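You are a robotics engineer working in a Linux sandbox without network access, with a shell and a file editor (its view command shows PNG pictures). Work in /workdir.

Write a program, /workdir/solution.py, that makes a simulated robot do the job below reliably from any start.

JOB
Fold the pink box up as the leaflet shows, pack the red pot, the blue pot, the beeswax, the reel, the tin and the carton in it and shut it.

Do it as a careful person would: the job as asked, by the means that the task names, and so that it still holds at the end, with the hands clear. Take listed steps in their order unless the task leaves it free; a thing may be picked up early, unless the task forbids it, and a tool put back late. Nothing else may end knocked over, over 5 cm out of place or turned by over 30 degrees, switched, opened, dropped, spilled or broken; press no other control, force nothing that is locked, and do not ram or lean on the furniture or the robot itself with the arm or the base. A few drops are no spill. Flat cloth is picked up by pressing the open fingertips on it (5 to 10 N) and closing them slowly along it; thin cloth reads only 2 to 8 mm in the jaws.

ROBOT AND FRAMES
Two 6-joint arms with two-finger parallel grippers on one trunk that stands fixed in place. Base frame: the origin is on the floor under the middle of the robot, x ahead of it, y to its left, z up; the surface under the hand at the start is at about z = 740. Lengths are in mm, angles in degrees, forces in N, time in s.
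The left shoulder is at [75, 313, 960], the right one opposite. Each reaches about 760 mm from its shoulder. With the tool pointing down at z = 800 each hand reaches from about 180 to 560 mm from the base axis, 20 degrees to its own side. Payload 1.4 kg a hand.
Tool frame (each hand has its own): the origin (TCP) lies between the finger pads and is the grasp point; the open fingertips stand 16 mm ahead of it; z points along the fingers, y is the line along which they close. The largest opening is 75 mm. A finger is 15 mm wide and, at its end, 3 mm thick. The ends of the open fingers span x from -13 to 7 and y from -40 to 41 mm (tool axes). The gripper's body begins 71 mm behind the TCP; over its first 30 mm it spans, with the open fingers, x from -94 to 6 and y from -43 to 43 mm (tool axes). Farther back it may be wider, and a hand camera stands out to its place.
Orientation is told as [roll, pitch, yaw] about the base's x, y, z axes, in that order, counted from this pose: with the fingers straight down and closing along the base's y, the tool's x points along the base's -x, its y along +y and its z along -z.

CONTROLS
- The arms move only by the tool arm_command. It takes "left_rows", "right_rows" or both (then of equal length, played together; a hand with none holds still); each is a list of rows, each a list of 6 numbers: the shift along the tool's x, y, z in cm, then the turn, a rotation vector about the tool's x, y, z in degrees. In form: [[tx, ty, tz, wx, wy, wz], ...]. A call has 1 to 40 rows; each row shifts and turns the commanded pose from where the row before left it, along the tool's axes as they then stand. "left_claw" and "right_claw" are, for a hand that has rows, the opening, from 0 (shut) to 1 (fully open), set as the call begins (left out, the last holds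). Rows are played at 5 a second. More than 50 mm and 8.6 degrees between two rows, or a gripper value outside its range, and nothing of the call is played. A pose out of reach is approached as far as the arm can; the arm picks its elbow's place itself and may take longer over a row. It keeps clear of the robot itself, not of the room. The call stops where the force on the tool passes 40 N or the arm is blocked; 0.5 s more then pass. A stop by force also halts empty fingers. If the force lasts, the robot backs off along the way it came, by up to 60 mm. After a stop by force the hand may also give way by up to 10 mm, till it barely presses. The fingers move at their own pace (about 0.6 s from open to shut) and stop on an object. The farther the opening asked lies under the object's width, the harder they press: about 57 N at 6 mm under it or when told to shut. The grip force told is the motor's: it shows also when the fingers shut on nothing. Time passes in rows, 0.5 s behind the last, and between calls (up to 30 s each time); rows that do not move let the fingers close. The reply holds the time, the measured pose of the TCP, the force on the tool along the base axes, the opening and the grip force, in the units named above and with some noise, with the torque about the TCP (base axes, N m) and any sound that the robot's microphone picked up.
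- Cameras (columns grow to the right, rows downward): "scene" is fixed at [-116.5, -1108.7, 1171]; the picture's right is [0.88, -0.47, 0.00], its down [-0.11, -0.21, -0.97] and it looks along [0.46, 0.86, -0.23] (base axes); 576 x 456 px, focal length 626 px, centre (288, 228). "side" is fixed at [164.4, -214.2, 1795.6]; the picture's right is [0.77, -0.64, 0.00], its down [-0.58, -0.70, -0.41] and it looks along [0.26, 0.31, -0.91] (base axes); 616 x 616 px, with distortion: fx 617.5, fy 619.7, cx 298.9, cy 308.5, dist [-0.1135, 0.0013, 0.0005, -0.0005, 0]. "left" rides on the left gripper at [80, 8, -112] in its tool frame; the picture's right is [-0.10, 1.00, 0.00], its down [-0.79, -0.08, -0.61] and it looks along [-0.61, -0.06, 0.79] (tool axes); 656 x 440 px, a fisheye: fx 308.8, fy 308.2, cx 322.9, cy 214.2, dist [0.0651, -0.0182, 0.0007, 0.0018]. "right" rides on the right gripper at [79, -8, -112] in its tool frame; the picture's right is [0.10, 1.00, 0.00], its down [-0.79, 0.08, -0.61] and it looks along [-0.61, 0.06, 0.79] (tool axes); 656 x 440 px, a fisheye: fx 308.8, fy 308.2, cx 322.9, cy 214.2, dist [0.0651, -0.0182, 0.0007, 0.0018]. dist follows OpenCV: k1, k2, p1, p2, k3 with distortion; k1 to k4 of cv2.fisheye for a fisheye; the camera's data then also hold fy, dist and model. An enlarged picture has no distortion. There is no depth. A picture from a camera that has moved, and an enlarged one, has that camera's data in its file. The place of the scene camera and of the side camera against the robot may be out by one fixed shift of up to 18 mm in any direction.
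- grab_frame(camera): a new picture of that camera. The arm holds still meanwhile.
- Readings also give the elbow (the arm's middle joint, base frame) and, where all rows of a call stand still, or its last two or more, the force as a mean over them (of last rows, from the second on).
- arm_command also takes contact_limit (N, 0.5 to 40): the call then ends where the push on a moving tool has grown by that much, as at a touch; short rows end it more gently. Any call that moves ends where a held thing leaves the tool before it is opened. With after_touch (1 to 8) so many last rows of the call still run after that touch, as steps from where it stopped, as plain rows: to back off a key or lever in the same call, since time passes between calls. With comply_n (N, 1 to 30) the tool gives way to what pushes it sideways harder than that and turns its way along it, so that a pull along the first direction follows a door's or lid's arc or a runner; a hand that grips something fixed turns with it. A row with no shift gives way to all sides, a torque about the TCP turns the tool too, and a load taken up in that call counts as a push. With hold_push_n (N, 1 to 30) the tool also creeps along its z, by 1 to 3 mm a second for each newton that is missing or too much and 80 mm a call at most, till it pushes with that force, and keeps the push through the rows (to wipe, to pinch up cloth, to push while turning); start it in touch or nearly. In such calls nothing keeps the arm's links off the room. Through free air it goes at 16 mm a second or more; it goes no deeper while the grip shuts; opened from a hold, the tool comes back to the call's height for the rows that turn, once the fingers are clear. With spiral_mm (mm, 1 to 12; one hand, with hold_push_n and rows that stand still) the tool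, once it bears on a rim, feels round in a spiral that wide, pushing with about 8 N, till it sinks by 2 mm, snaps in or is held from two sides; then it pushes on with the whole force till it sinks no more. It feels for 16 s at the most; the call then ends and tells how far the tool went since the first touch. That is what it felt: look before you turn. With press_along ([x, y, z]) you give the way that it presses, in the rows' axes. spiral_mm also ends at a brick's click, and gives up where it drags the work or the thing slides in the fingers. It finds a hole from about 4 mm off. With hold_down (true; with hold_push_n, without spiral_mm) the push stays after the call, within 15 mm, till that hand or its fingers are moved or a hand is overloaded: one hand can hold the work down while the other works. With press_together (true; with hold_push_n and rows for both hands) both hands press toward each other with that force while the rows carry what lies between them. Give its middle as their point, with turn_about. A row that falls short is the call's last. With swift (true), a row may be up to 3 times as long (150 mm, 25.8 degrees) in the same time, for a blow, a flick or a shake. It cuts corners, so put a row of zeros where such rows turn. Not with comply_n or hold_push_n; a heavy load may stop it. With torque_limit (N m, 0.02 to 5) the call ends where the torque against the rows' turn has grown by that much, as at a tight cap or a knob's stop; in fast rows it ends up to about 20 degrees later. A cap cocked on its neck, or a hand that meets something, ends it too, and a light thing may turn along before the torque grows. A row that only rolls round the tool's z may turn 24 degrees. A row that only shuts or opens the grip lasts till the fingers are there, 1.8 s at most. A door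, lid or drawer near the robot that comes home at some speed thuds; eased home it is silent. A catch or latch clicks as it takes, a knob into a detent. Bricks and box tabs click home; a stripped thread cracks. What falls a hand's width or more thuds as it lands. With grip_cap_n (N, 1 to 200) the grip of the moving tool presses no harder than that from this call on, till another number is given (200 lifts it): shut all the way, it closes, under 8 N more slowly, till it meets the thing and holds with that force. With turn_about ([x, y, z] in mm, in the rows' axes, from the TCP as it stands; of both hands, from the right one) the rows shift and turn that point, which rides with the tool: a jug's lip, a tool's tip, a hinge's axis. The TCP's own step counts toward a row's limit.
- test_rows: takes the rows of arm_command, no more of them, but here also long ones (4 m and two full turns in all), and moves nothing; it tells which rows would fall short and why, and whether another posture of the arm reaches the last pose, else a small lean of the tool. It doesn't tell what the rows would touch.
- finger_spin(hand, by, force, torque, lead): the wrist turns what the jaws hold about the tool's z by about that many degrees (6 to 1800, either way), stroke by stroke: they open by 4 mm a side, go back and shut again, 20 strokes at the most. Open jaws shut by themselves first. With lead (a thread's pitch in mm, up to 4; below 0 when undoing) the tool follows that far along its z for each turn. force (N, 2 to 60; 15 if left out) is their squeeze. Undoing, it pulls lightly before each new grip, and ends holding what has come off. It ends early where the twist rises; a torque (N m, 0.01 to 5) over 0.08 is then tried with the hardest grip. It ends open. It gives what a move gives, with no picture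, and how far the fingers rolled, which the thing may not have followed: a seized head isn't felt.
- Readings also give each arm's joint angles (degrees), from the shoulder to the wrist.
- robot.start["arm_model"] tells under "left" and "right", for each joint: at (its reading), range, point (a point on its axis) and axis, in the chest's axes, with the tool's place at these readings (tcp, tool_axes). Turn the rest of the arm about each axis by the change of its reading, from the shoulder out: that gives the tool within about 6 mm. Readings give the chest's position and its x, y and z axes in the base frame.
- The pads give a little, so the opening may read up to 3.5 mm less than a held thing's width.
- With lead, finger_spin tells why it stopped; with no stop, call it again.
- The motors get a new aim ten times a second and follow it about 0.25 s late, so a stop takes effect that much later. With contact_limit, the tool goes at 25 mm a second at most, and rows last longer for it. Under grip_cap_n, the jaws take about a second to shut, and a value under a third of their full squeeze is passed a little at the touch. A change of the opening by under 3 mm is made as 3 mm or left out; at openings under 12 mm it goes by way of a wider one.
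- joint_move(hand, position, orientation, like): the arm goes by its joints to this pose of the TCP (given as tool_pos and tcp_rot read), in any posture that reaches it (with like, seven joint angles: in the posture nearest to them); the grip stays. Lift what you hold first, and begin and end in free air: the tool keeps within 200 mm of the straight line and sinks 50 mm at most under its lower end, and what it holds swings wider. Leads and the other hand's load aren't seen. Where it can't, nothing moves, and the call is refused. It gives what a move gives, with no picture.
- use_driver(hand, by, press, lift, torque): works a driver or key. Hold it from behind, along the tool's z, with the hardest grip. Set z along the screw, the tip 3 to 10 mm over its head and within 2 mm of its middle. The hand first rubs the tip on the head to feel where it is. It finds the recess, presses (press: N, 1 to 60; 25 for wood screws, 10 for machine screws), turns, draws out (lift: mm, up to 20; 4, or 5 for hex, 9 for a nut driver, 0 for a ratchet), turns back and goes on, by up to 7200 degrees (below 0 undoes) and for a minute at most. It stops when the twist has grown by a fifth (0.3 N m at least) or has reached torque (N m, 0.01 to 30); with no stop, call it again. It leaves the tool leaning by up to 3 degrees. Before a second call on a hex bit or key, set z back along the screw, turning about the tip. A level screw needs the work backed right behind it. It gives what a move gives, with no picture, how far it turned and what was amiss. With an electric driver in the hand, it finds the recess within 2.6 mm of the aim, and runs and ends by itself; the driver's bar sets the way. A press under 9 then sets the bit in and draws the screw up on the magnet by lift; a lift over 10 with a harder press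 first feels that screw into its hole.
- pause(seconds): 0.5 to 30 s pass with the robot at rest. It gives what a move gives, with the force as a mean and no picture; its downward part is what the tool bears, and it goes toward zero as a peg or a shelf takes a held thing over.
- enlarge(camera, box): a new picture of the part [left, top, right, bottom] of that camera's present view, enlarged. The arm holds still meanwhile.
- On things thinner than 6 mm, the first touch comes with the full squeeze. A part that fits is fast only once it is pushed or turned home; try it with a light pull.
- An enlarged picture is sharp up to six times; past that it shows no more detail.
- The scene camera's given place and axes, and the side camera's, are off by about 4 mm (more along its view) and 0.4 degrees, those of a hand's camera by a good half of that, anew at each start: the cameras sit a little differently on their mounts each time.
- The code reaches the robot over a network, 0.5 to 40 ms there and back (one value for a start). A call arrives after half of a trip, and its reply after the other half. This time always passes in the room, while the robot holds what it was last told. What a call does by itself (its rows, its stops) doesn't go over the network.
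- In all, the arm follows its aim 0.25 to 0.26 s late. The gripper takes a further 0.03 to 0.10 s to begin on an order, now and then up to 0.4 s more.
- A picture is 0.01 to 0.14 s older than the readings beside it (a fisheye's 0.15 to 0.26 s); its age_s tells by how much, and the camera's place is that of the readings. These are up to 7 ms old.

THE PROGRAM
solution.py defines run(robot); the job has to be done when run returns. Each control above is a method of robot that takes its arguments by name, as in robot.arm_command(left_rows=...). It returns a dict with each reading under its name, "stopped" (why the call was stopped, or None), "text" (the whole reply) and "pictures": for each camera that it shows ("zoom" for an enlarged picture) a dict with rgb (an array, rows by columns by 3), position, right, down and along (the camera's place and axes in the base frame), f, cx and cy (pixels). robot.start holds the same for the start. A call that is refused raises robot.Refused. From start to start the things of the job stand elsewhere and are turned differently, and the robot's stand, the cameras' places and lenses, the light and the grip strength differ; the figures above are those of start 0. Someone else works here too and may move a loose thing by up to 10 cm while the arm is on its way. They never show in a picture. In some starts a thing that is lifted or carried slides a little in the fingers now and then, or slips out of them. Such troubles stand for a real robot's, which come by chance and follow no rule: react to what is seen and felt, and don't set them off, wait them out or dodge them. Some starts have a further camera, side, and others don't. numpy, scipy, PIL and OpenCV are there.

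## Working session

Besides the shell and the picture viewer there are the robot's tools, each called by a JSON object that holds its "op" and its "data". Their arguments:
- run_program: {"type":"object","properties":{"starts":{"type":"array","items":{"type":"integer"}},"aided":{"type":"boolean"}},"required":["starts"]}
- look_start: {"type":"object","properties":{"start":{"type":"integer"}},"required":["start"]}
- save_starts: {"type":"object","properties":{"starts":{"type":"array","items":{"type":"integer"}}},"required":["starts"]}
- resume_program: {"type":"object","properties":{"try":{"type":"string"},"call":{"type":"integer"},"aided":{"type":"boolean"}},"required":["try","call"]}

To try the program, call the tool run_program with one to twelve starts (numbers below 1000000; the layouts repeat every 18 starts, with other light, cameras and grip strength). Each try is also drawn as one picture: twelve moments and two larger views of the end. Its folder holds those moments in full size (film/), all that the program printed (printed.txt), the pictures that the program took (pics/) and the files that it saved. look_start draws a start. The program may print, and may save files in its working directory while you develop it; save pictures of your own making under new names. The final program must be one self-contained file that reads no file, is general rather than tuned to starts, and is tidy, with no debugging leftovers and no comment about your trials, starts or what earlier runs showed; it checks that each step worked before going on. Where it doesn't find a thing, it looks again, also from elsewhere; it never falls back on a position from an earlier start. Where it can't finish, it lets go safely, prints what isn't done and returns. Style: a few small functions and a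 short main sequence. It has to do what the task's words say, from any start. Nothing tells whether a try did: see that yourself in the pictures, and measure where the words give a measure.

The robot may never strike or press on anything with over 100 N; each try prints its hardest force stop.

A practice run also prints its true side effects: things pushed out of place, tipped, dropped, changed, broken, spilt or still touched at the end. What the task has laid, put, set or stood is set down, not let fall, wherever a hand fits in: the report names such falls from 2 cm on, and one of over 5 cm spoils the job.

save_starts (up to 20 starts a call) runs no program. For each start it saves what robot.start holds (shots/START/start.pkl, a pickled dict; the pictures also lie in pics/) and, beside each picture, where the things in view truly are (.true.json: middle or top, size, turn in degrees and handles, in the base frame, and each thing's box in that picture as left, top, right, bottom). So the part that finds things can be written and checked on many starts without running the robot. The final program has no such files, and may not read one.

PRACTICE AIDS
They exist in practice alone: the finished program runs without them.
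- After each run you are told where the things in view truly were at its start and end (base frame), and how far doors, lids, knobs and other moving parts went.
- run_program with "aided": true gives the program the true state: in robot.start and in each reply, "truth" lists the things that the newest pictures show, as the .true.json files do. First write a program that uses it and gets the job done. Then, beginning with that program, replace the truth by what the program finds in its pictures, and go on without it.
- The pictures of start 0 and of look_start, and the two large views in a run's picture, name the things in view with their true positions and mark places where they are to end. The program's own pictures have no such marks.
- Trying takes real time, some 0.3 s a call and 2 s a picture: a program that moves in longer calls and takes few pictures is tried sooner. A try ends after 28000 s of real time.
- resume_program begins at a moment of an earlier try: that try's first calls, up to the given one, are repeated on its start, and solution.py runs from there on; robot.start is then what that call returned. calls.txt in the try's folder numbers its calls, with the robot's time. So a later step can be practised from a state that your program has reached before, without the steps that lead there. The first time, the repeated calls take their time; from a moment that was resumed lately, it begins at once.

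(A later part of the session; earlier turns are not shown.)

```bash
cd /workdir; cat dev/h_pack.py dev/z_main.py dev/d_dev.py
```

```text
LEANS = (25, 32, 39, 46)
CARRY, SLIDE = 74.0, 12.0
PLATE = np.array([(190.0, y, z) for y in range(-420, 421, 20) for z in (845, 865, 885)])
OUTLINE = np.array([(*(a + t * (np.array(b) - a)), CARD / 2, i) for i, (_, _, _, outline, _) in enumerate(PANELS.values())
                    for a, b in zip(np.array(outline), outline[1:] + outline[:1]) for t in np.linspace(0, 1, 2 + int(np.linalg.norm(b - a) / 8))])


def outline(bot, box=None):
    return apply(bot.box if box is None else box, place(stack(bot.angles), OUTLINE[:, :3], OUTLINE[:, 3].astype(int)))


def distance(P, Q):
    return np.linalg.norm(np.atleast_2d(P)[:, None, :2] - Q[:, :2], axis=2).min(1)


def in_box(bot, spots):
    return apply(inv(bot.box), np.c_[np.atleast_2d(spots), np.zeros(len(np.atleast_2d(spots)))])[:, :2].T


def boxed(bot, good):
    return np.abs(in_box(bot, good.spot)).max() < 72


def obstacles(bot, good):
    points = np.vstack([PLATE, outline(bot)] + [g.hull() for g in bot.goods if g is not good])
    return points[points[:, 2] > TABLE + 8]


def clearance(points, T, opening):
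    """How far the points stay from the hand's fingers, body and camera."""
    x, y, z = apply(inv(T), points).T
    d = np.minimum(TIP - z, 100)
    hand = np.max([-d, x - 6.5, 0.76 * (-x - 5.5 - 0.85 * d), np.abs(y) - opening / 2 - np.maximum(3 + 0.13 * d, 0.4 * d - 4), -z - 200], 0)
    return min(hand.min(), np.sqrt((x - 86)**2 + (y / 1.3)**2 + (z + 120)**2).min() - 21)


class Clasp:
    """A way to hold a thing: by which hand, where its camera points and how far the hand leans that way."""

    def __init__(self, good, h, toward, lean):
        self.h, self.toward, self.lean = h, toward, lean
        self.width = 2 * good.half[int(abs(cos(toward - good.yaw)) > 0.7)]

    def at(self, spot, lift=0.0, back=0.0, toward=None):
        side = heading(self.toward if toward is None else toward)
        up = turned(UP, side, self.lean)
        tip = np.array([*spot, TABLE + lift + 10]) + up * (back - (7.5 - 5.5 * sin(self.lean)) / cos(self.lean))
        return tool_at(tip, np.cross(UP, side), up, side)

    def fits(self, bot, points, spot, toward, room):
        poses = [self.at(spot, lift, back, toward) for lift, back in ((0, 0), (CARRY, 0), (0, 45), (CARRY, 35))]
        return (np.linalg.norm(spot - bot.arms[self.h].points[0][:2]) < 535 + 200 * sin(self.lean)
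                and all(clearance(points, T, self.width + room) > 3 for T in poses) and all(reaches(bot, self.h, T, 3.5) for T in poses))


def homeward(bot, h, spot):
    return bearing(bot.arms[h].points[0][:2] - spot)


def clasps(bot, good, hands, leans=LEANS, room=20):
    points = obstacles(bot, good)
    for lean in leans:
        for h in sorted(hands, key=lambda h: h != bot.front):
            home = homeward(bot, h, good.spot)
            for toward in sorted(home + np.arange(-75, 76, 15) if good.round else good.yaw + np.arange(0, 360, 90), key=lambda t: -cos(t - home)):
                clasp = Clasp(good, h, toward, lean)
                if clasp.fits(bot, points, good.spot, toward, room):
                    yield clasp
                    if good.round:
                        break


def berth(bot, good):
    """The free place in the box that is nearest to the thing's own."""
    places = good.place + np.mgrid[-70:71:2, -100:101:2].reshape(2, -1).T
    spots = apply(bot.box, np.c_[places, np.zeros(len(places))])[:, :2]
    cost = np.linalg.norm(places - good.place, axis=1) + 20 * np.maximum(np.abs(places - [0, 7]) + good.half - [62, 65], 0).sum(1)
    for g in bot.goods:
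        if g is not good and boxed(bot, g):
            cost += 10 * np.maximum(good.half[1] + 5 - g.beyond(spots - SLIDE * bot.box[:2, 1] - g.spot, g.yaw), 0)
    return spots[cost.argmin()]


def into_box(bot, good, room=20):
    """The clasp, spot and heading that take the thing straight to its place in the box, or None."""
    if in_box(bot, good.spot)[1, 0] < 35 or boxed(bot, good):
        for clasp in clasps(bot, good, [bot.front], LEANS[:1], room):
            if clasp.width == 2 * good.half[0]:
                return clasp, berth(bot, good), bearing(-bot.box[:, 1])


def layings(bot, good, barred):
    """Clasps, free spots and headings by which the thing can be moved, the spots near the front of the box first."""
    points, (u, v) = obstacles(bot, good), in_box(bot, bot.spots)
    free = (bot.room > 36) & ~barred & (distance(bot.spots, np.array([g.spot for g in bot.goods if g is not good])) > 72)
    free &= (distance(bot.spots, points) > 44) & ((np.abs(u) > 80) | (np.abs(v - 120) > 210))
    order = [i for i in np.argsort(np.linalg.norm(bot.spots - apply(bot.home, [0, -135, 0])[:2], axis=1)) if free[i]]
    for clasp in clasps(bot, good, bot.hands):
        for spot in bot.spots[order]:
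            for toward in homeward(bot, clasp.h, spot) + np.array([0, 30, -30, 60, -60]):
                if clasp.fits(bot, points, spot, toward, 12):
                    yield clasp, spot, toward


def onto_table(bot, good, barred, handy=False):
    """A way to lay the thing elsewhere, or None; if it is to lie handy, to where it can be packed from."""
    plans, was = [], (good.spot, good.yaw)
    for clasp, spot, toward in islice(layings(bot, good, barred), 400):
        good.spot, good.yaw = spot, good.yaw + toward - clasp.toward
        fine = not handy or into_box(bot, good, 28)
        good.spot, good.yaw = was
        if fine:
            return clasp, spot, toward
        plans += [(clasp, spot, toward)] * bool(np.linalg.norm(spot - good.spot) > 30)
    return plans[0] if plans else None


def survey(bot, wanted):
    """Look over the table from several places till the wanted things are found; the tin is what is left when the others are."""
    views, wanted = [], sorted(wanted, key=lambda g: g.colour is None)
    for shift in (0, 90, -90):
        for stance in SURVEYS:
            stand(bot, stance, shift, left_claw=1, right_claw=1)
            views += [(bot.picture(h), arm.eye()) for h, arm in bot.arms.items()]
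            keep(bot, 'survey', 'left', views[-2][0]), keep(bot, 'survey', 'right', views[-1][0])
        while wanted and spot_good(bot, wanted[0], views, (470, 0), 520, 2.5):
            wanted.pop(0)
        if not wanted:
            return views
    raise Failed(f'the {wanted[0].name} is not to be seen')


def sight_good(bot, good, clasp):
    """Look at the thing from over it; True if it lies where it was thought to."""
    h, arm, spot, yaw = clasp.h, bot.arms[clasp.h], good.spot, good.yaw
    park(bot, other(h))
    for lift, back in ((90, 35), (55, 35), (40, 110)):
        T = clasp.at(spot, lift, back)
        if reaches(bot, h, T, 3.5):
            reach(bot, h, T, 75, hold=1)
            views = [(bot.picture(h), arm.eye())]
            keep(bot, 'item', h, views[0][0], name=good.name)
            if spot_good(bot, good, views, spot, 130, 1.5, CARD * boxed(bot, good)):
                return np.linalg.norm(good.spot - spot) < 12 and (good.round or abs(sin(good.yaw - yaw)) < 0.2)
    survey(bot, [good])
    return False


def ferry(bot, h, T):
    """Waypoints to a pose as the joints lead there, but never lower than both ends."""
    arm = bot.arms[h]
    way = [arm.true(q) for q in np.linspace(arm.aim, arm.posture(arm.eased(T)), 9)]
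    level = min(apply(way[i], TIP * UP)[2] for i in (0, -1))
    return [pose(max(0, level - apply(P, TIP * UP)[2]) * UP) @ P for P in way[1:]]


def carry(bot, good, clasp, goal, toward, floor):
    """Take the thing up and set it down at goal, or back where it lay if that place is blocked; True if it stayed in the fingers."""
    h, arm, origin = clasp.h, bot.arms[clasp.h], (good.spot, clasp.toward, CARD * boxed(bot, good))
    holding = lambda: abs(arm.opening + 1 - clasp.width) < 6
    at = lambda z, back=0: clasp.at(spot, level + z, back, way)
    spot, way, level = origin
    move(bot, h, at(10, 45), clasp.width + 20, step=25)
    if move(bot, h, [at(0, 25), at(0)], step=12, hold=1) and gap(arm.now, at(0))[0] < 8:
        move(bot, h, at(0), 0, hold=5, grip_cap_n=25)
    report(bot, f'took {good.name} {h} {clasp.toward:.0f} {clasp.lean}', bot.box, [h])
    via = [clasp.at(apply(bot.box, [0, -10, 0])[:2], CARRY, 0, toward)] * bool(floor)
    for place in ((goal, toward, floor), origin):
        up = at(CARRY - level)
        spot, way, level = place
        short = pose(-SLIDE * bot.box[:3, 1] * bool(level))
        for leg, step in (([up], 20), (via, 25), ([short @ at(CARRY - level)], 25), ([short @ at(12), short @ at(3), at(0)], 8)):
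            if holding() and leg:
                move(bot, h, ferry(bot, h, leg[0]) if step > 20 else leg, step=step, hold=1)
                good.spot = apply(arm.now @ inv(clasp.at((0, 0), level)), TABLE * UP)[:2]
        if not holding() or gap(arm.now, at(0))[0] < 15:
            break
    done = holding()
    report(bot, f'down {done}', bot.box, [h])
    move(bot, h, arm.goal, max(arm.opening, clasp.width) + 9, hold=2, grip_cap_n=200)
    move(bot, h, [at(CARRY, back) for back in (0, 35)] if done else pose([0, 0, max(0, TABLE + 90 - arm.goal[2, 3])]) @ arm.goal, step=20)
    good.yaw += way - clasp.toward
    return done


def draw_in(bot, good):
    """Hook a finger over a thing that can't be taken where it lies, and draw it toward the nearer arm."""
    far, h = min((np.linalg.norm(good.spot - bot.arms[h].points[0][:2]), h) for h in bot.hands)
    clasp, home = Clasp(good, h, homeward(bot, h, good.spot), LEANS[-1]), heading(homeward(bot, h, good.spot))
    up, side = turned(UP, home, np.interp(far, (520, 680), (25, 62))), np.cross(home, UP) * bot.arms[h].side

    def at(s, z, f=0):
        return tool_at(np.array([*good.spot, TABLE + good.height + z]) + (s - good.half[0]) * home, np.cross(up, side), up, side), f * (0.5 * home * (s > 0) - UP)

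    if sight_good(bot, good, clasp):
        move(bot, h, at(40, 45), 0, step=20)
        move(bot, h, [at(-8, 14), at(-8, 0), at(-8, -3, 3), at(2, -3, 3), at(24, -3, 3), at(24, 6), at(55, 45)], step=10)
        report(bot, 'drawn', bot.box, [h])
        good.spot = good.spot + 28 * home[:2]
        sight_good(bot, good, clasp)


def shift(bot, good, plan, floor=0.0):
    """Carry out a plan, unless a close look shows that the thing lies elsewhere."""
    if plan is None:
        return draw_in(bot, good)
    clasp, goal, toward = plan
    yaw = good.yaw
    if sight_good(bot, good, clasp):
        clasp.toward += 0 if good.round else (good.yaw - yaw + 90) % 180 - 90
        if clasp.fits(bot, obstacles(bot, good), good.spot, clasp.toward, 14) and not carry(bot, good, clasp, goal, toward, floor):
            sight_good(bot, good, clasp)


def in_the_way(bot, spots, reach):
    """Whether things at these spots would meet the blank as it is slid home, or the hands as they fold it there."""
    u, v = apply(inv(bot.home), np.c_[spots, np.zeros(len(spots))]).T[:2]
    hit = np.any([(np.abs(u) < w + reach) & (v > a - reach) & (v < b + reach) for w, a, b in ((150, -150, 150), (135, 0, 290), (100, -300, 385))], 0)
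    gaps = [distance(spots, outline(bot, blend(bot.box, bot.home, t))) for t in np.linspace(0, 1, 13)]
    return hit | (np.min(gaps, 0) < np.minimum(reach + 15, gaps[0] - 3))


def clear_table(bot):
    barred = in_the_way(bot, bot.spots, 30) | (distance(bot.spots, outline(bot)) < 45)
    for _ in range(16):
        stray = [g for g in bot.goods if in_the_way(bot, g.spot[None], g.half[0])[0]]
        if not stray:
            return
        plans = ((g, onto_table(bot, g, barred)) for g in stray)
        shift(bot, *next((p for p in plans if p[1]), (stray[0], None)))
    raise Failed('the table is not clear for folding')


def gather(bot):
    """Lay the things where the hand at the box's front gets at them once the lid stands."""
    u, v = in_box(bot, bot.spots)
    bot.room[(u * near(bot)[0] < 70) & (np.abs(u) < 125) & (np.abs(v + 15) < 165)] = 99
    for _ in range(20):
        far = [g for g in bot.goods if not into_box(bot, g)]
        if not far:
            return
        plans = ((g, onto_table(bot, g, v > 30, True)) for g in far)
        shift(bot, *next((p for p in plans if p[1]), (far[0], None)))
        park(bot, bot.back)
        look(bot, bot.front, -20, [])
    raise Failed('the things are not within reach of the box')


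def pack(bot, good):
    """Put the thing in the box, and look whether it stands there in its place."""
    for attempt in range(8):
        plan = into_box(bot, good)
        if plan:
            shift(bot, good, plan, CARD)
        elif not boxed(bot, good):
            shift(bot, good, onto_table(bot, good, in_box(bot, bot.spots)[1] > 20, True))
        view = look(bot, bot.front, -20, ['back lid'])
        if boxed(bot, good) and not spot_good(bot, good, [view], good.spot, 60, 1.5, CARD):
            sight_good(bot, good, Clasp(good, bot.front, bearing(-bot.box[:, 1]), LEANS[0]))
        neat = np.linalg.norm(good.spot - berth(bot, good)) < 8 and (good.round or abs(sin(good.yaw - bearing(bot.box[:, 0]))) < 0.25)
        if boxed(bot, good) and (neat or attempt > 2 or not into_box(bot, good)):
            return
    raise Failed(f'the {good.name} is not in the box')


def find_box(bot, shots=()):
    """Calibrate both arms on the flat blank and note where it lies."""
    for stances in (SIGHTS, SURVEYS[:2] + SIGHTS, SIGHTS):
        shots = list(shots)
        for stance in stances:
            shift = 0 if bot.box is None else np.clip(0.6 * apply(bot.box, [0, 70, 0])[1] - 15, -130, 130)
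            stand(bot, stance, shift, left_claw=0, right_claw=0)
            shots += sight(bot)
        if min(sum(shot[0] == h for shot in shots) for h in HANDS) > 2:
            worst = calibrate(bot, bot.shots[:1] + [shots])
            print('calibrated', len(shots), round(worst, 1), bot.box[:2, 3], round(bearing(bot.box[:, 0]), 1), truth(bot.last)[0])
            if worst < 5:
                if truth(bot.last)[0]: bot.delta = bot.box @ inv(true_box(bot.last))
                return bot.shots.append(shots)
        shots = []
    raise Failed('the box is not to be seen')


def find_all(bot):
    find_box(bot, sight(bot, bot.robot.start['pictures']))
    maps = [bare_table(bot, *view) for view in survey(bot, bot.goods)]
    bot.spots, bot.room = maps[0][0], np.max([room for _, room in maps], 0)
    way = np.sign(bot.box[0, 0])
    bot.back, bot.front = HANDS[::int(way)]
    bot.home = flat_pose(385, -40 * way, 90 - 90 * way)


def lay_out(bot):
    """Make room, and slide the blank to where both hands can work on it."""
    for _ in range(7):
        clear_table(bot)
        far, askew = gap(bot.box, bot.home)
        if far < 14 and askew < 4:
            return
        drag(bot, bot.home)
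        find_box(bot)
    raise Failed('the box does not slide into reach')


STEPS = [('found', find_all), ('cleared', clear_table), ('laid', lay_out), ('sides', fold_sides), ('fears', lambda bot: fold_ears(bot, bot.front, 'fear')), ('bears', lambda bot: fold_ears(bot, bot.back, 'bear')),
         ('tray', fold_front), ('edges', fold_lid_edges), ('gathered', gather), ('open', raise_back),
         ('packed', lambda bot: [pack(bot, g) for g in bot.goods]), ('done', shut_lid)]


def run(robot):
    names = [n for n, _ in STEPS]
    if FROM:
        bot = resume(robot, *FROM)
    else:
        bot = Bot(Counted(robot))
        bot.goods, bot.shots, bot.spots, bot.angles = goods(), [], None, dict.fromkeys([*NAMES, 'roll'], 0.0)
    try:
        for name, step in STEPS[names.index({'raised': 'bears', 'wings': 'tray'}.get(FROM[1], FROM[1])) + 1 if FROM else 0:names.index(UPTO) + 1]:
            step(bot)
            checkpoint(bot, name)
    except (Failed, robot.Refused) as e:
        print('FAILED', e)


import pickle, sys
np.set_printoptions(suppress=True, precision=2, linewidth=170)
LOG = open('log.txt', 'w', buffering=1)
SHORT = {'left side': 'side-', 'right side': 'side+', 'left front ear': 'fear-', 'right front ear': 'fear+', 'left back ear': 'bear-', 'right back ear': 'bear+',
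         'left lid wing': 'wing-', 'right lid wing': 'wing+', 'front wall': 'front', 'wall top': 'top', 'inner wall': 'inner', 'back wall': 'back', 'lid': 'lid', 'lid flap': 'flap'}


def print(*a):
    LOG.write(' '.join(str(x) for x in a) + '\n')


def truth(r):
    t = {x['name']: x for x in r.get('truth', [])}
    b = t.get('pink box')
    return (b and (*b['centre'], b['yaw'], b['tilt'])), {SHORT[k[9:]]: v['now'] for k, v in t.items() if k[9:] in SHORT}


def true_box(r):
    b = truth(r)[0]
    return flat_pose(b[0], b[1], b[3])


def tip_pose(p, yaw, lean=(0, 0), at=(0, 0, TIP)):
    """lean: where the fingers point, as degrees toward +x and +y."""
    R = rotv([lean[1], -lean[0], 0]) @ rpy(0, 0, yaw)
    return pose(np.asarray(p, float) - R @ at, R)


def rnd(x):
    return '(' + ','.join(f'{v:.0f}' for v in x) + ')'


def report(bot, tag, B, hands=HANDS):
    s = f'{tag}'
    for h in hands:
        a = bot.arms[h]
        n, g = apply(inv(B) @ a.now, [0, 0, TIP]), apply(inv(B) @ a.goal, [0, 0, TIP])
        s += f' {h[0]} {rnd(n)} d{rnd(n - g)} e{rnd(B[:3, :3].T @ vec(a.now[:3, :3] @ a.goal[:3, :3].T) * 10)} F{rnd(-B[:3, :3].T @ a.force)} o{a.opening:.0f}'
    b, ang = truth(bot.reply)
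    old, bot.told = getattr(bot, 'told', {}), {**getattr(bot, 'told', {}), **ang}
    print(s, '|', b and [round(b[i]) for i in (0, 1, 2, 3)], ' '.join(f'{k}={v:.1f}' for k, v in sorted(ang.items()) if abs(v - old.get(k, 0)) > 1.5 or k in getattr(bot, 'watch', ())), *heard(bot))


def heard(bot):
    return [l for l in bot.reply["text"].splitlines() if "hear" in l or "click" in l]


def full(bot):
    a = truth(snap(bot, bot.box, 'scene', 45, (-65, -60, 35)))[1]
    a.update(truth(snap(bot, bot.box, 'side', 45, (65, -60, 35)))[1])
    print('      ', ' '.join(f'{k}={v:.1f}' for k, v in sorted(a.items()) if abs(v) > .5))


def snap(bot, B, cam='side', w=170, at=(0, 0, 20)):
    p = bot.robot.start['pictures'].get(cam) or bot.cams[cam]
    c = apply(inv(cam_pose(p)) @ B, at)
    q, r = project(p, c), w / c[2] * p['f']
    H, W = p['rgb'].shape[:2]
    return bot.robot.enlarge(camera=cam, box=[int(max(0, q[0] - r)), int(max(0, q[1] - r)), int(min(W, q[0] + r)), int(min(H, q[1] + r))])


def keep(bot, tag, h, pic, **more):
    arm = bot.arms[h]
    keep.n = getattr(keep, 'n', 0) + 1
    pickle.dump(dict(tag=tag, h=h, pic=pic, q=arm.q, C=arm.now @ arm.mount, opening=arm.opening, box=bot.box, angles=dict(getattr(bot, 'angles', {})),
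                     truth=bot.last.get('truth') if hasattr(bot, 'last') else None, **more), open(f'k{keep.n:03d}_{tag}.pkl', 'wb'))


class Counted:
    def __init__(self, robot, n=0, start=None):
        self.seen = {}
        self.r, self.n, self.start, self.Refused = robot, n, start or robot.start, robot.Refused

    def __getattr__(self, k):
        def call(**kw):
            self.n += 1
            r = getattr(self.r, k)(**kw)
            self.seen.update(truth(r)[1])
            return r
        return call


def checkpoint(bot, name):
    state = {k: v for k, v in bot.__dict__.items() if k not in ('robot', 'arms', 'fit', 'goods', 'last')}
    pickle.dump((bot.robot.n, bot.robot.start, {h: a.__dict__ for h, a in bot.arms.items()}, state, [g.__dict__ for g in bot.goods]), open(f'ck_{name}.pkl', 'wb'))
    print('CHECKPOINT', name, bot.robot.n, f"t={bot.reply['time_s']:.0f}")


def resume(robot, run, name):
    import glob
    n, start, arms, state, things = pickle.load(open(sorted(glob.glob(f'/workdir/runs/{run}*/ck_{name}.pkl'), key=len)[0], 'rb'))
    bot = Bot(Counted(robot, n, start))
    bot.__dict__.update(state)
    bot.goods = goods()
    for g, t in zip(bot.goods, things):
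        g.spot, g.yaw = t['spot'], t['yaw']
    for h in HANDS:
        bot.arms[h].__dict__.update(arms[h])
    return bot
```

```bash
cd /workdir; cat dev/f_sk.py
```

```text
def named(kind, s):
    return kind + '+-'[int(s < 0)]


def other(h):
    return HANDS[h == 'left']


def own(bot, h):
    """The box's axis that points to this hand's side."""
    return V if h == bot.back else -V


def near(bot):
    return -U * np.sign(bot.box[0, 0])


def finger(bot, tip, line, up, camera, half=0.0, force=(0, 0, 0)):
    """A waypoint in the box's frame: the fingertip `half` along the closing line lies at tip and exerts force."""
    R = bot.box[:3, :3]
    F = R @ np.asarray(force, float)
    return bot.box @ tool_at(tip - line * half, line, up, camera), np.r_[F, np.cross(R @ line * half, F)]


def claw(h, opening):
    return {} if opening is None else {h + '_claw': float(np.clip(opening / 75, 0, 1))}


def move(bot, h, way, opening=None, **options):
    return bot.go(**{h: way}, **claw(h, opening), **options)


def reach(bot, h, way, opening=None, **options):
    for _ in range(2):
        there = bot.swing(**{h: way[0] if isinstance(way, tuple) else way}, **claw(h, opening), grip_cap_n=200, **options)
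        bot.anchor(h)
        if there:
            return


def reaches(bot, h, T, margin=6):
    return bot.arms[h].posture(T, margin) is not None


def track(bot, h, way, most=5):
    """Follow waypoints against a resistance that is only roughly known, making up for the arm's lag as it shows."""
    arm, more = bot.arms[h], np.zeros(6)
    for T, push in way:
        move(bot, h, (T, push + more), step=8)
        report(bot, f'  track {rnd(bot.box[:3, :3].T @ (push + more)[:3])}', bot.box, [h])
        more[:3] += 0.7 * (arm.load - (push + more)[:3])
        more *= min(1, most / (np.linalg.norm(more) + 1e-6))


def hold(bot, h, v, lean=30, press=20, u=0):
    """Pin the box to the table with the shut fingertips."""
    def at(z, f=0):
        return finger(bot, np.array([u, v, z]), V, turned(UP, own(bot, h), lean), near(bot), 0, -f * UP)
    reach(bot, h, at(100), 0)
    move(bot, h, [at(15), at(9), at(5), at(2), at(3, press)], step=20, hold=1)
    bot.held = h, at(3, press)[1]
    report(bot, 'hold', bot.box, [h])


def let_go(bot, h):
    bot.held = None
    move(bot, h, [pose([0, 0, z]) @ bot.arms[h].now for z in (3, 100)], step=25)
    park(bot, h)


def park(bot, h):
    T = pose([270, 400 * bot.arms[h].side, 930], DOWN)
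    if gap(bot.arms[h].goal, T)[0] > 10:
        reach(bot, h, T)


def look(bot, h, v, groups, side=None, height=95):
    """Look at the box from over the place v along it, and note its pose and the angles of the creases named."""
    lean, side = (18, own(bot, h)) if side is None else (8, side)
    names = [n for group in groups for n in group.split()]
    for z in (height, height / 2 + 122):
        reach(bot, h, finger(bot, np.array([0, v, z]) + (lean < 10) * 0.4 * (z - 95) * side, np.cross(UP, side), turned(UP, side, lean), side), 75, hold=2)
        view, eye = View(bot.picture(h)), bot.arms[h].eye()
        keep(bot, 'look', h, view.pic, names=names, groups=groups, hulls=[g.hull(5) for g in bot.goods])
        for g in bot.goods:
            view.hide(apply(inv(eye), g.hull(5)))
        C, angles, wrong = rough_fit(view, inv(bot.box) @ eye, bot.angles, [group.split() for group in groups])
        if wrong < 0.08 + 0.06 * (angles['lid'] > 45):
            C, bot.angles = fine_fit(view, C, angles, names)
            B = eye @ inv(C)
            bot.box = flat_pose(*B[:2, 3], bearing(B[:, 0]))
            told(bot, names, wrong)
            return view.pic, eye
        print('   look failed', keep.n, round(wrong, 3))
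    raise Failed('the box does not look as it should')


def drag(bot, goal):
    """Slide the blank over the table under two fingertips, which go further than it has to because they creep on it."""
    start, ways, far = bot.box, {}, {}
    end = pose(blend(start, goal, 1.2)[:3, 3], blend(start, goal, 1.35)[:3, :3])
    for h, v in ((bot.front, -20), (bot.back, 225)):
        spot = np.array([0, v, CARD]) + near(bot) * np.clip(apply(blend(start, goal, 0.4), [0, v, 0])[0] - 345, -40, 40)
        home = max(((bot.arms[h].points[0] - apply(B, spot)) * [1, 1, 0] for B in (start, end)), key=np.linalg.norm)
        up, side = turned(UP, unit(home), np.clip(np.linalg.norm(home) / 4 - 105, 0, 35)), heading(115 * bot.arms[h].side)
        ways[h] = [tool_at(apply(blend(start, end, t), spot), np.cross(up, side), up, side) for t in np.linspace(0, 1, 4 + int(gap(start, end)[0] / 30))]
        far[h] = gap(ways[h][0], ways[h][-1])[0]
    press = {h: (4 + 6 * far[h] / max(far.values())) * UP for h in HANDS}
    bot.swing(**{h: pose(60 * UP) @ way[0] for h, way in ways.items()}, left_claw=0, right_claw=0)
    bot.go(**{h: [pose(10 * UP) @ way[0], way[0], (way[0], -press[h])] for h, way in ways.items()}, step=12)
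    pull = {h: 0.25 * press[h][2] * unit(way[1][:3, 3] - way[0][:3, 3]) for h, way in ways.items()}
    for i in [*range(1, len(ways[h]))] + [-1] * 6:
        bot.go(**{h: (way[i], pull[h] - press[h]) for h, way in ways.items()}, step=12)
        report(bot, f'drag {rnd(pull["left"]*10)} {rnd(pull["right"]*10)}', goal)
        lag = {h: (apply(way[i], TIP * UP) - apply(bot.arms[h].now, TIP * UP)) * [1, 1, 0] for h, way in ways.items()}
        if i < 0 and max(map(np.linalg.norm, lag.values())) < 4:
            break
        pull = {h: pull[h] + 0.13 * lag[h] for h in HANDS}
        pull = {h: f * min(1, press[h][2] / np.linalg.norm(f)) for h, f in pull.items()}
    bot.go(**{h: [(way[-1], -press[h]), way[-1], pose(80 * UP) @ way[-1]] for h, way in ways.items()})
    bot.box = goal


class Crease:
    """A crease of a panel that lies on the table, in the box's frame."""

    def __init__(self, name, h, point, out, width, camera, roll, tilts=(0, 0)):
        self.name, self.h, self.out, self.width, self.camera, self.roll, self.tilts = name, h, out, width, camera, roll, tilts
        self.point = np.array([*point, 0.0])


def pry(bot, c, press=20):
    """One finger stands inside the crease, the other presses the panel's edge and lifts it."""
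    arm, angle = bot.arms[c.h], bot.angles[c.name]
    inside = 7 + angle / 4
    span = inside + c.width * cos(angle)

    def at(w, roll, f=press, lift=0, share=0):
        line, tilt = turned(c.out, UP, roll), np.interp(roll, (20, 48), c.tilts)
        foot = c.point - inside * c.out + (CARD + lift + 4 * sin(tilt)) * UP
        return finger(bot, foot + share * w * line, line, turned(turned(UP, -c.out, roll), c.camera, tilt), c.camera, (share - 0.5) * w, -f * UP)

    wide = min(75, span + 10)
    reach(bot, c.h, at(wide, 8, 0, 70), wide)
    move(bot, c.h, [at(wide, -3.5, 0, z) for z in (45, 12, 7, 3, 0, -3)] + [at(wide, -3.5, 8, -1, 0.4)], step=15)
    report(bot, 'landed', bot.box, [c.h])
    move(bot, c.h, at(span - 2, -3.5, 8, -1, 0.4), span - 2, hold=1)
    report(bot, 'closed', bot.box, [c.h])
    move(bot, c.h, at(span - 2, -3.5, press, 0, 0.25))
    move(bot, c.h, at(span - 3, -3.5, press, 0, 0.25), 0, hold=3, grip_cap_n=14)
    report(bot, 'pry', bot.box, [c.h])
    for roll in np.arange(1, 4) * c.roll / 3:
        move(bot, c.h, at(arm.opening - 1, roll), turn=2.5)
        report(bot, f'rolled {roll:.0f}', bot.box, [c.h])
        if arm.opening < c.width / 2:
            break
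    move(bot, c.h, at(arm.opening, roll / 3, 10), turn=5)
    move(bot, c.h, at(0.5 * (arm.opening + wide), roll / 3, 8), wide, grip_cap_n=200)
    move(bot, c.h, [at(wide, roll / 6, 3), at(wide, 0, 0, 10), at(wide, 2, 0, 45), at(wide, 8, 0, 70)])


def sweep(bot, c, peak, press):
    """Bring a panel that stands off the table up and over with one finger, and press its crease."""
    angle, r = bot.angles[c.name], c.width - 9

    def at(x, z, f=(0, 0)):
        tilt = np.interp(x / c.width, (0.55, 0.85), (0, 4 + 2 * c.out @ near(bot)))
        line, up = turned(c.out, -UP, tilt), turned(turned(UP, c.out, tilt), c.camera, 10)
        return finger(bot, c.point + x * c.out + z * UP, line, up, c.camera, 37.5, f[0] * c.out + f[1] * UP)

    def on(t, f):
        if t < 90:
            return at(c.width * cos(t) + 1.5 * sin(t), max(3, c.width * sin(t) - 9), (-f, 0))
        return at(r * cos(t) + 1.5 * sin(t), 1.5 + r * sin(t) - 1.5 * cos(t), (-f * sin(t), f * cos(t)))

    x = c.width * cos(angle) + 13
    reach(bot, c.h, at(x, 75), 75)
    move(bot, c.h, [at(x, max(3, c.width * sin(angle) - 12)), on(angle, 0), on(angle, 1)], step=15)
    report(bot, 'at', bot.box, [c.h])
    track(bot, c.h, [on(t, min(1.5 + t / 38, (t - angle) / 8)) for t in (35, 55, 75, 95, 112, 126, 138) if angle + 5 < t <= peak])
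    if not press:
        return move(bot, c.h, [on(90, 0), on(70, 0), on(40, 0), at(45, 80)], step=15)
    move(bot, c.h, (on(peak, 0)[0], at(0, 0, (-0.15 * press, -press))[1]), hold=1)
    report(bot, f'f={press}', bot.box, [c.h])
    move(bot, c.h, [on(peak - 10, 3), on(125, 1), on(105, 0), at(6, c.width), at(12, 80)], step=15)


def crease(bot, c, check, goal, peak, press):
    """Pry a panel up and fold it over till it rests at goal or beyond."""
    for _ in range(8):
        if bot.angles[c.name] >= goal:
            return
        if bot.angles[c.name] < 12:
            pry(bot, c)
        else:
            sweep(bot, c, peak, press)
            peak, press = min(peak + 4, 165), min(press + 4, 24) * (press > 0)
        check()
    raise Failed(f'the {c.name} does not stay folded')


def fold_sides(bot):
    h = bot.front
    check = lambda: look(bot, h, -90, ['side+', 'side-', 'fear+', 'fear-'])
    hold(bot, bot.back, 62, u=15 * near(bot)[0])
    check()
    for s in -near(bot)[0] * np.array([1, -1]):
        c = Crease(named('side', s), h, (76.5 * s, -45), s * U, 48, -V, 42, (0, 22) if s == near(bot)[0] else (10, 5))
        crease(bot, c, check, 87, 152, 22)
    let_go(bot, bot.back)


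def on_ear(bot, name, spot, up, camera, angle, lift=0):
    """The tool's pose with the fingers on both faces of an ear, given on the flat blank."""
    T = panel_poses({'side+': 92, 'side-': 92, name: angle})[name]
    R = T[:3, :3]
    return bot.box @ tool_at(apply(T, [*spot, CARD / 2]) + lift * R @ up, R[:, 2], R @ up, R @ camera)


def turn_ear(bot, h, kind, s):
    """Take an ear by its faces and turn it in as far as the wrist goes."""
    name, d = named(kind, s), own(bot, h)
    angle, ways = bot.angles[name], []
    for camera in (d, -d):
        at = lambda t, lift=0, camera=camera: on_ear(bot, name, (s * 107, d[1] * 120), s * U, camera, t, lift)
        span = [t for t in np.linspace(angle, 145, 25) if reaches(bot, h, at(t)) and reaches(bot, h, at(t, 45))]
        if span and span[0] < angle + 32:
            ways.append((span[np.argmax(np.diff(span + [999]) > 12)], span[0], at))
    if not ways:
        raise Failed(f'the {name} is out of reach')
    peak, first, at = max(ways, key=lambda way: way[0])
    rest = 0.6 * (peak - 20)
    askew = lambda lift: pose(at(angle, lift)[:3, 3], at(first)[:3, :3])
    reach(bot, h, askew(45), 30 + (first - angle) / 4)
    move(bot, h, [askew(0), at(first)], step=15)
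    move(bot, h, at(first), 0, hold=3)
    report(bot, f'pinched {name} {angle:.0f} {first:.0f} {peak:.0f}', bot.box, [h])
    move(bot, h, [at(t) for a, b in ((first, peak), (peak, rest)) for t in [*np.linspace(a, b, int(abs(b - a) / 6) + 2), b]])
    move(bot, h, at(rest), 24, hold=1)
    move(bot, h, at(rest, 45), step=15)


def set_ear(bot, h, kind, s):
    """Lead an ear on with one finger, then squeeze it against its side wall so that it stays square."""
    d, wide = own(bot, h), 56
    def at(angle, z=31, f=0):
        along, out = turned(d, -s * U, angle), turned(s * U, d, angle)
        tip = 76.5 * s * U + 78.6 * d + 41 * along + np.interp(angle, (90, 135), (7, 3)) * out + z * UP
        return finger(bot, tip, s * U, turned(UP, d, 25), d, -wide / 2, -f * out)
    angle = bot.angles[named(kind, s)]
    reach(bot, h, at(angle - 22, 85), wide)
    move(bot, h, [at(angle - 22), at(angle)] + [at(t, f=1.2) for t in range(90, 136, 15)], step=12, hold=1)
    report(bot, 'led', bot.box, [h])
    move(bot, h, at(135), 0, hold=5)
    report(bot, 'squeezed', bot.box, [h])
    move(bot, h, at(135), wide, hold=2)
    move(bot, h, [at(t) for t in (120, 105, 90, 75)] + [at(75, 85)], step=15)


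def fold_ears(bot, h, kind):
    d, ears = own(bot, h)[1], [kind + '+', kind + '-']
    park(bot, h)
    hold(bot, other(h), -d * 112)
    for _ in range(6):
        look(bot, h, d * 75, ['side+', 'side-', *ears])
        if min(bot.angles[n] for n in ears) >= 84:
            park(bot, h)
            return let_go(bot, other(h))
        for s, name in zip((1, -1), ears):
            if bot.angles[name] < 84:
                (turn_ear if bot.angles[name] < 55 else set_ear)(bot, h, kind, s)
    raise Failed('the ears do not stay turned in')


def raise_front(bot, h, camera):
    """Slide the lower finger under the front and stand the front wall up."""
    def at(x, z, f=(0, 0), lean=50):
        return finger(bot, np.array([0, -81.5 - x, z]), turned(V, UP, lean), turned(UP, -V, lean), camera, -37.5, [0, f[0], f[1]])
    reach(bot, h, at(116, 60, lean=45), 75)
    move(bot, h, [at(114, 6), at(112, 1, (0, -5)), at(101, 1, (2, -5)), at(90, 1, (2, -4))], step=10, hold=1)
    report(bot, 'edge', bot.box, [h])
    for w in (at(84, 25, (1, 1)), at(60, 35, (1, 1)), at(32, 37, (1.5, 1.5), 45), at(10, 40, (3, 1), 45)):
        move(bot, h, w, step=8)
        report(bot, 'front', bot.box, [h])
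    move(bot, h, [at(35, 45, lean=45), at(125, 60, lean=45)], step=12)
    report(bot, 'front rest', bot.box, [h])


def roll_front(bot, h, camera):
    """With one finger behind the front wall, press the inner wall down with the other."""
    def at(a, b, f=(0, 0)):
        A, B = (np.array([0, -81.5 + p[0], p[1]]) for p in (a, b))
        line = unit(A - B)
        return finger(bot, (A + B) / 2, line, np.cross(U, line), camera, 0, [0, *f]), np.linalg.norm(A - B)

    def on(front, total, r=35):
        T = panel_poses({'front': front, 'roll': total})['inner']
        return apply(T, [0, -135.5 - r, 0])[1:] + [81.5, 0]

    front, total = bot.angles['front'], bot.angles['roll']
    pair = lambda a, f=(0, 0): at(a, a - [39, 39], f)[0]
    wall = lambda a: np.array([-1.5 - 20 * cos(a), 20])
    if total < 80:
        first = on(front, total)
        reach(bot, h, pair(first + [-45, 20]), 55)
        move(bot, h, [pair(first - [30, 0]), pair(first)], step=15)
        steps = ((65, total + 8, (0.5, 0)), (83, total + 18, (1.5, -0.5)), (83, 45, (1, -2)), (80, 70, (0, -4)))
        move(bot, h, [pair(on(a, t), f) for a, t, f in steps], step=8)
        report(bot, 'up', bot.box, [h])
    else:
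        (T, _), w = at(on(front, total, 37) + [6, 8], wall(front) - [8, 0])
        reach(bot, h, T @ pose(-70 * UP), w)
        move(bot, h, T, step=15)
    for a, t in ((82, 90), (82, 105), (84, 120), (86, 135), (88, 150)):
        if t > min(total, 140):
            way, w = at(on(a, t, 37), wall(a), (-1.5, -5))
            move(bot, h, way, w, turn=4, hold=1)
            report(bot, f'roll {t} w={w:.0f}', bot.box, [h])
    move(bot, h, at((20, 16), (-1.5, 16), (0, -2))[0], 21, hold=1)
    report(bot, 'low', bot.box, [h])


def lock_front(bot, h, camera, clicks):
    """Squeeze the two walls together, and stroke the inner one down with a light grip till its tabs click into the slots."""
    at = lambda z, f=0, v=-78.5: finger(bot, np.array([0, v, z]), V, UP, camera, 0, -f * UP)
    for cap in (7, 9, 6, 12):
        move(bot, h, at(32, -2, -76), 20, grip_cap_n=200)
        move(bot, h, at(30), 0, hold=4)
        report(bot, 'squeeze', bot.box, [h])
        move(bot, h, at(30), 0, hold=4, grip_cap_n=5)
        move(bot, h, [at(27, 8), at(12, 2 * cap + 2)], 0, step=4, hold=2, grip_cap_n=cap)
        report(bot, 'stroke', bot.box, [h])
        move(bot, h, at(14))
        if bot.clicks >= clicks:
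            break
    move(bot, h, at(14, 0, -74), 30, hold=2, grip_cap_n=200)
    report(bot, 'open', bot.box, [h])
    move(bot, h, at(75, 0, -74), step=15)


def seat_front(bot, h):
    """Press on the top of the rolled wall till its tabs are home."""
    on = lambda z, f=0: finger(bot, np.array([0, -75, z]), U, UP, -V, 0, -f * UP)
    reach(bot, h, on(75), 60)
    move(bot, h, [on(58), on(53), on(48), on(48, 22)], hold=2, step=10)
    report(bot, 'seated', bot.box, [h])
    move(bot, h, [on(52), on(90)])


def fold_front(bot):
    h, clicks, roll = bot.front, bot.clicks + 2, 29
    if not bot.held: hold(bot, bot.back, 36, 20)
    raised = False
    for _ in range(12):
        look(bot, h, -120, ['front roll'], near(bot))
        front, total = bot.angles['front'], bot.angles['front'] + bot.angles['roll']
        if front > 80 and (bot.clicks >= clicks or total > 260):
            bot.angles['roll'] = 180.0
            park(bot, h)
            return let_go(bot, bot.back)
        if front > 30:
            checkpoint(bot, 'raised')
            roll_front(bot, h, near(bot))
            lock_front(bot, h, near(bot), clicks)
            if bot.clicks > clicks - 2:
                seat_front(bot, h)
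        elif total > 25 or total > 6 and not raised:
            raise_front(bot, h, near(bot))
            raised = True
        else:
            pry(bot, Crease('roll', h, (0, -129.5), -V, 53.2, near(bot), roll), 18)
            roll, raised = min(roll + 3, 35), False
    raise Failed('the front wall is not locked')


def fold_lid_edges(bot):
    h = bot.back
    check = lambda: look(bot, h, 265, ['wing+', 'wing-'])
    hold(bot, bot.front, 142)
    check()
    for s in -near(bot)[0] * np.array([1, -1]):
        crease(bot, Crease(named('wing', s), h, (72.2 * s, 235), s * U, 40, V, 44, (0, 12) if s == near(bot)[0] else (5, 0)), check, 88, 163, 12)
    checkpoint(bot, 'wings')
    crease(bot, Crease('flap', h, (0, 283), V, 39.6, near(bot), 38), lambda: look(bot, h, 300, ['flap'], near(bot)), 48, 112, 0)
    park(bot, h)
    let_go(bot, bot.front)
```

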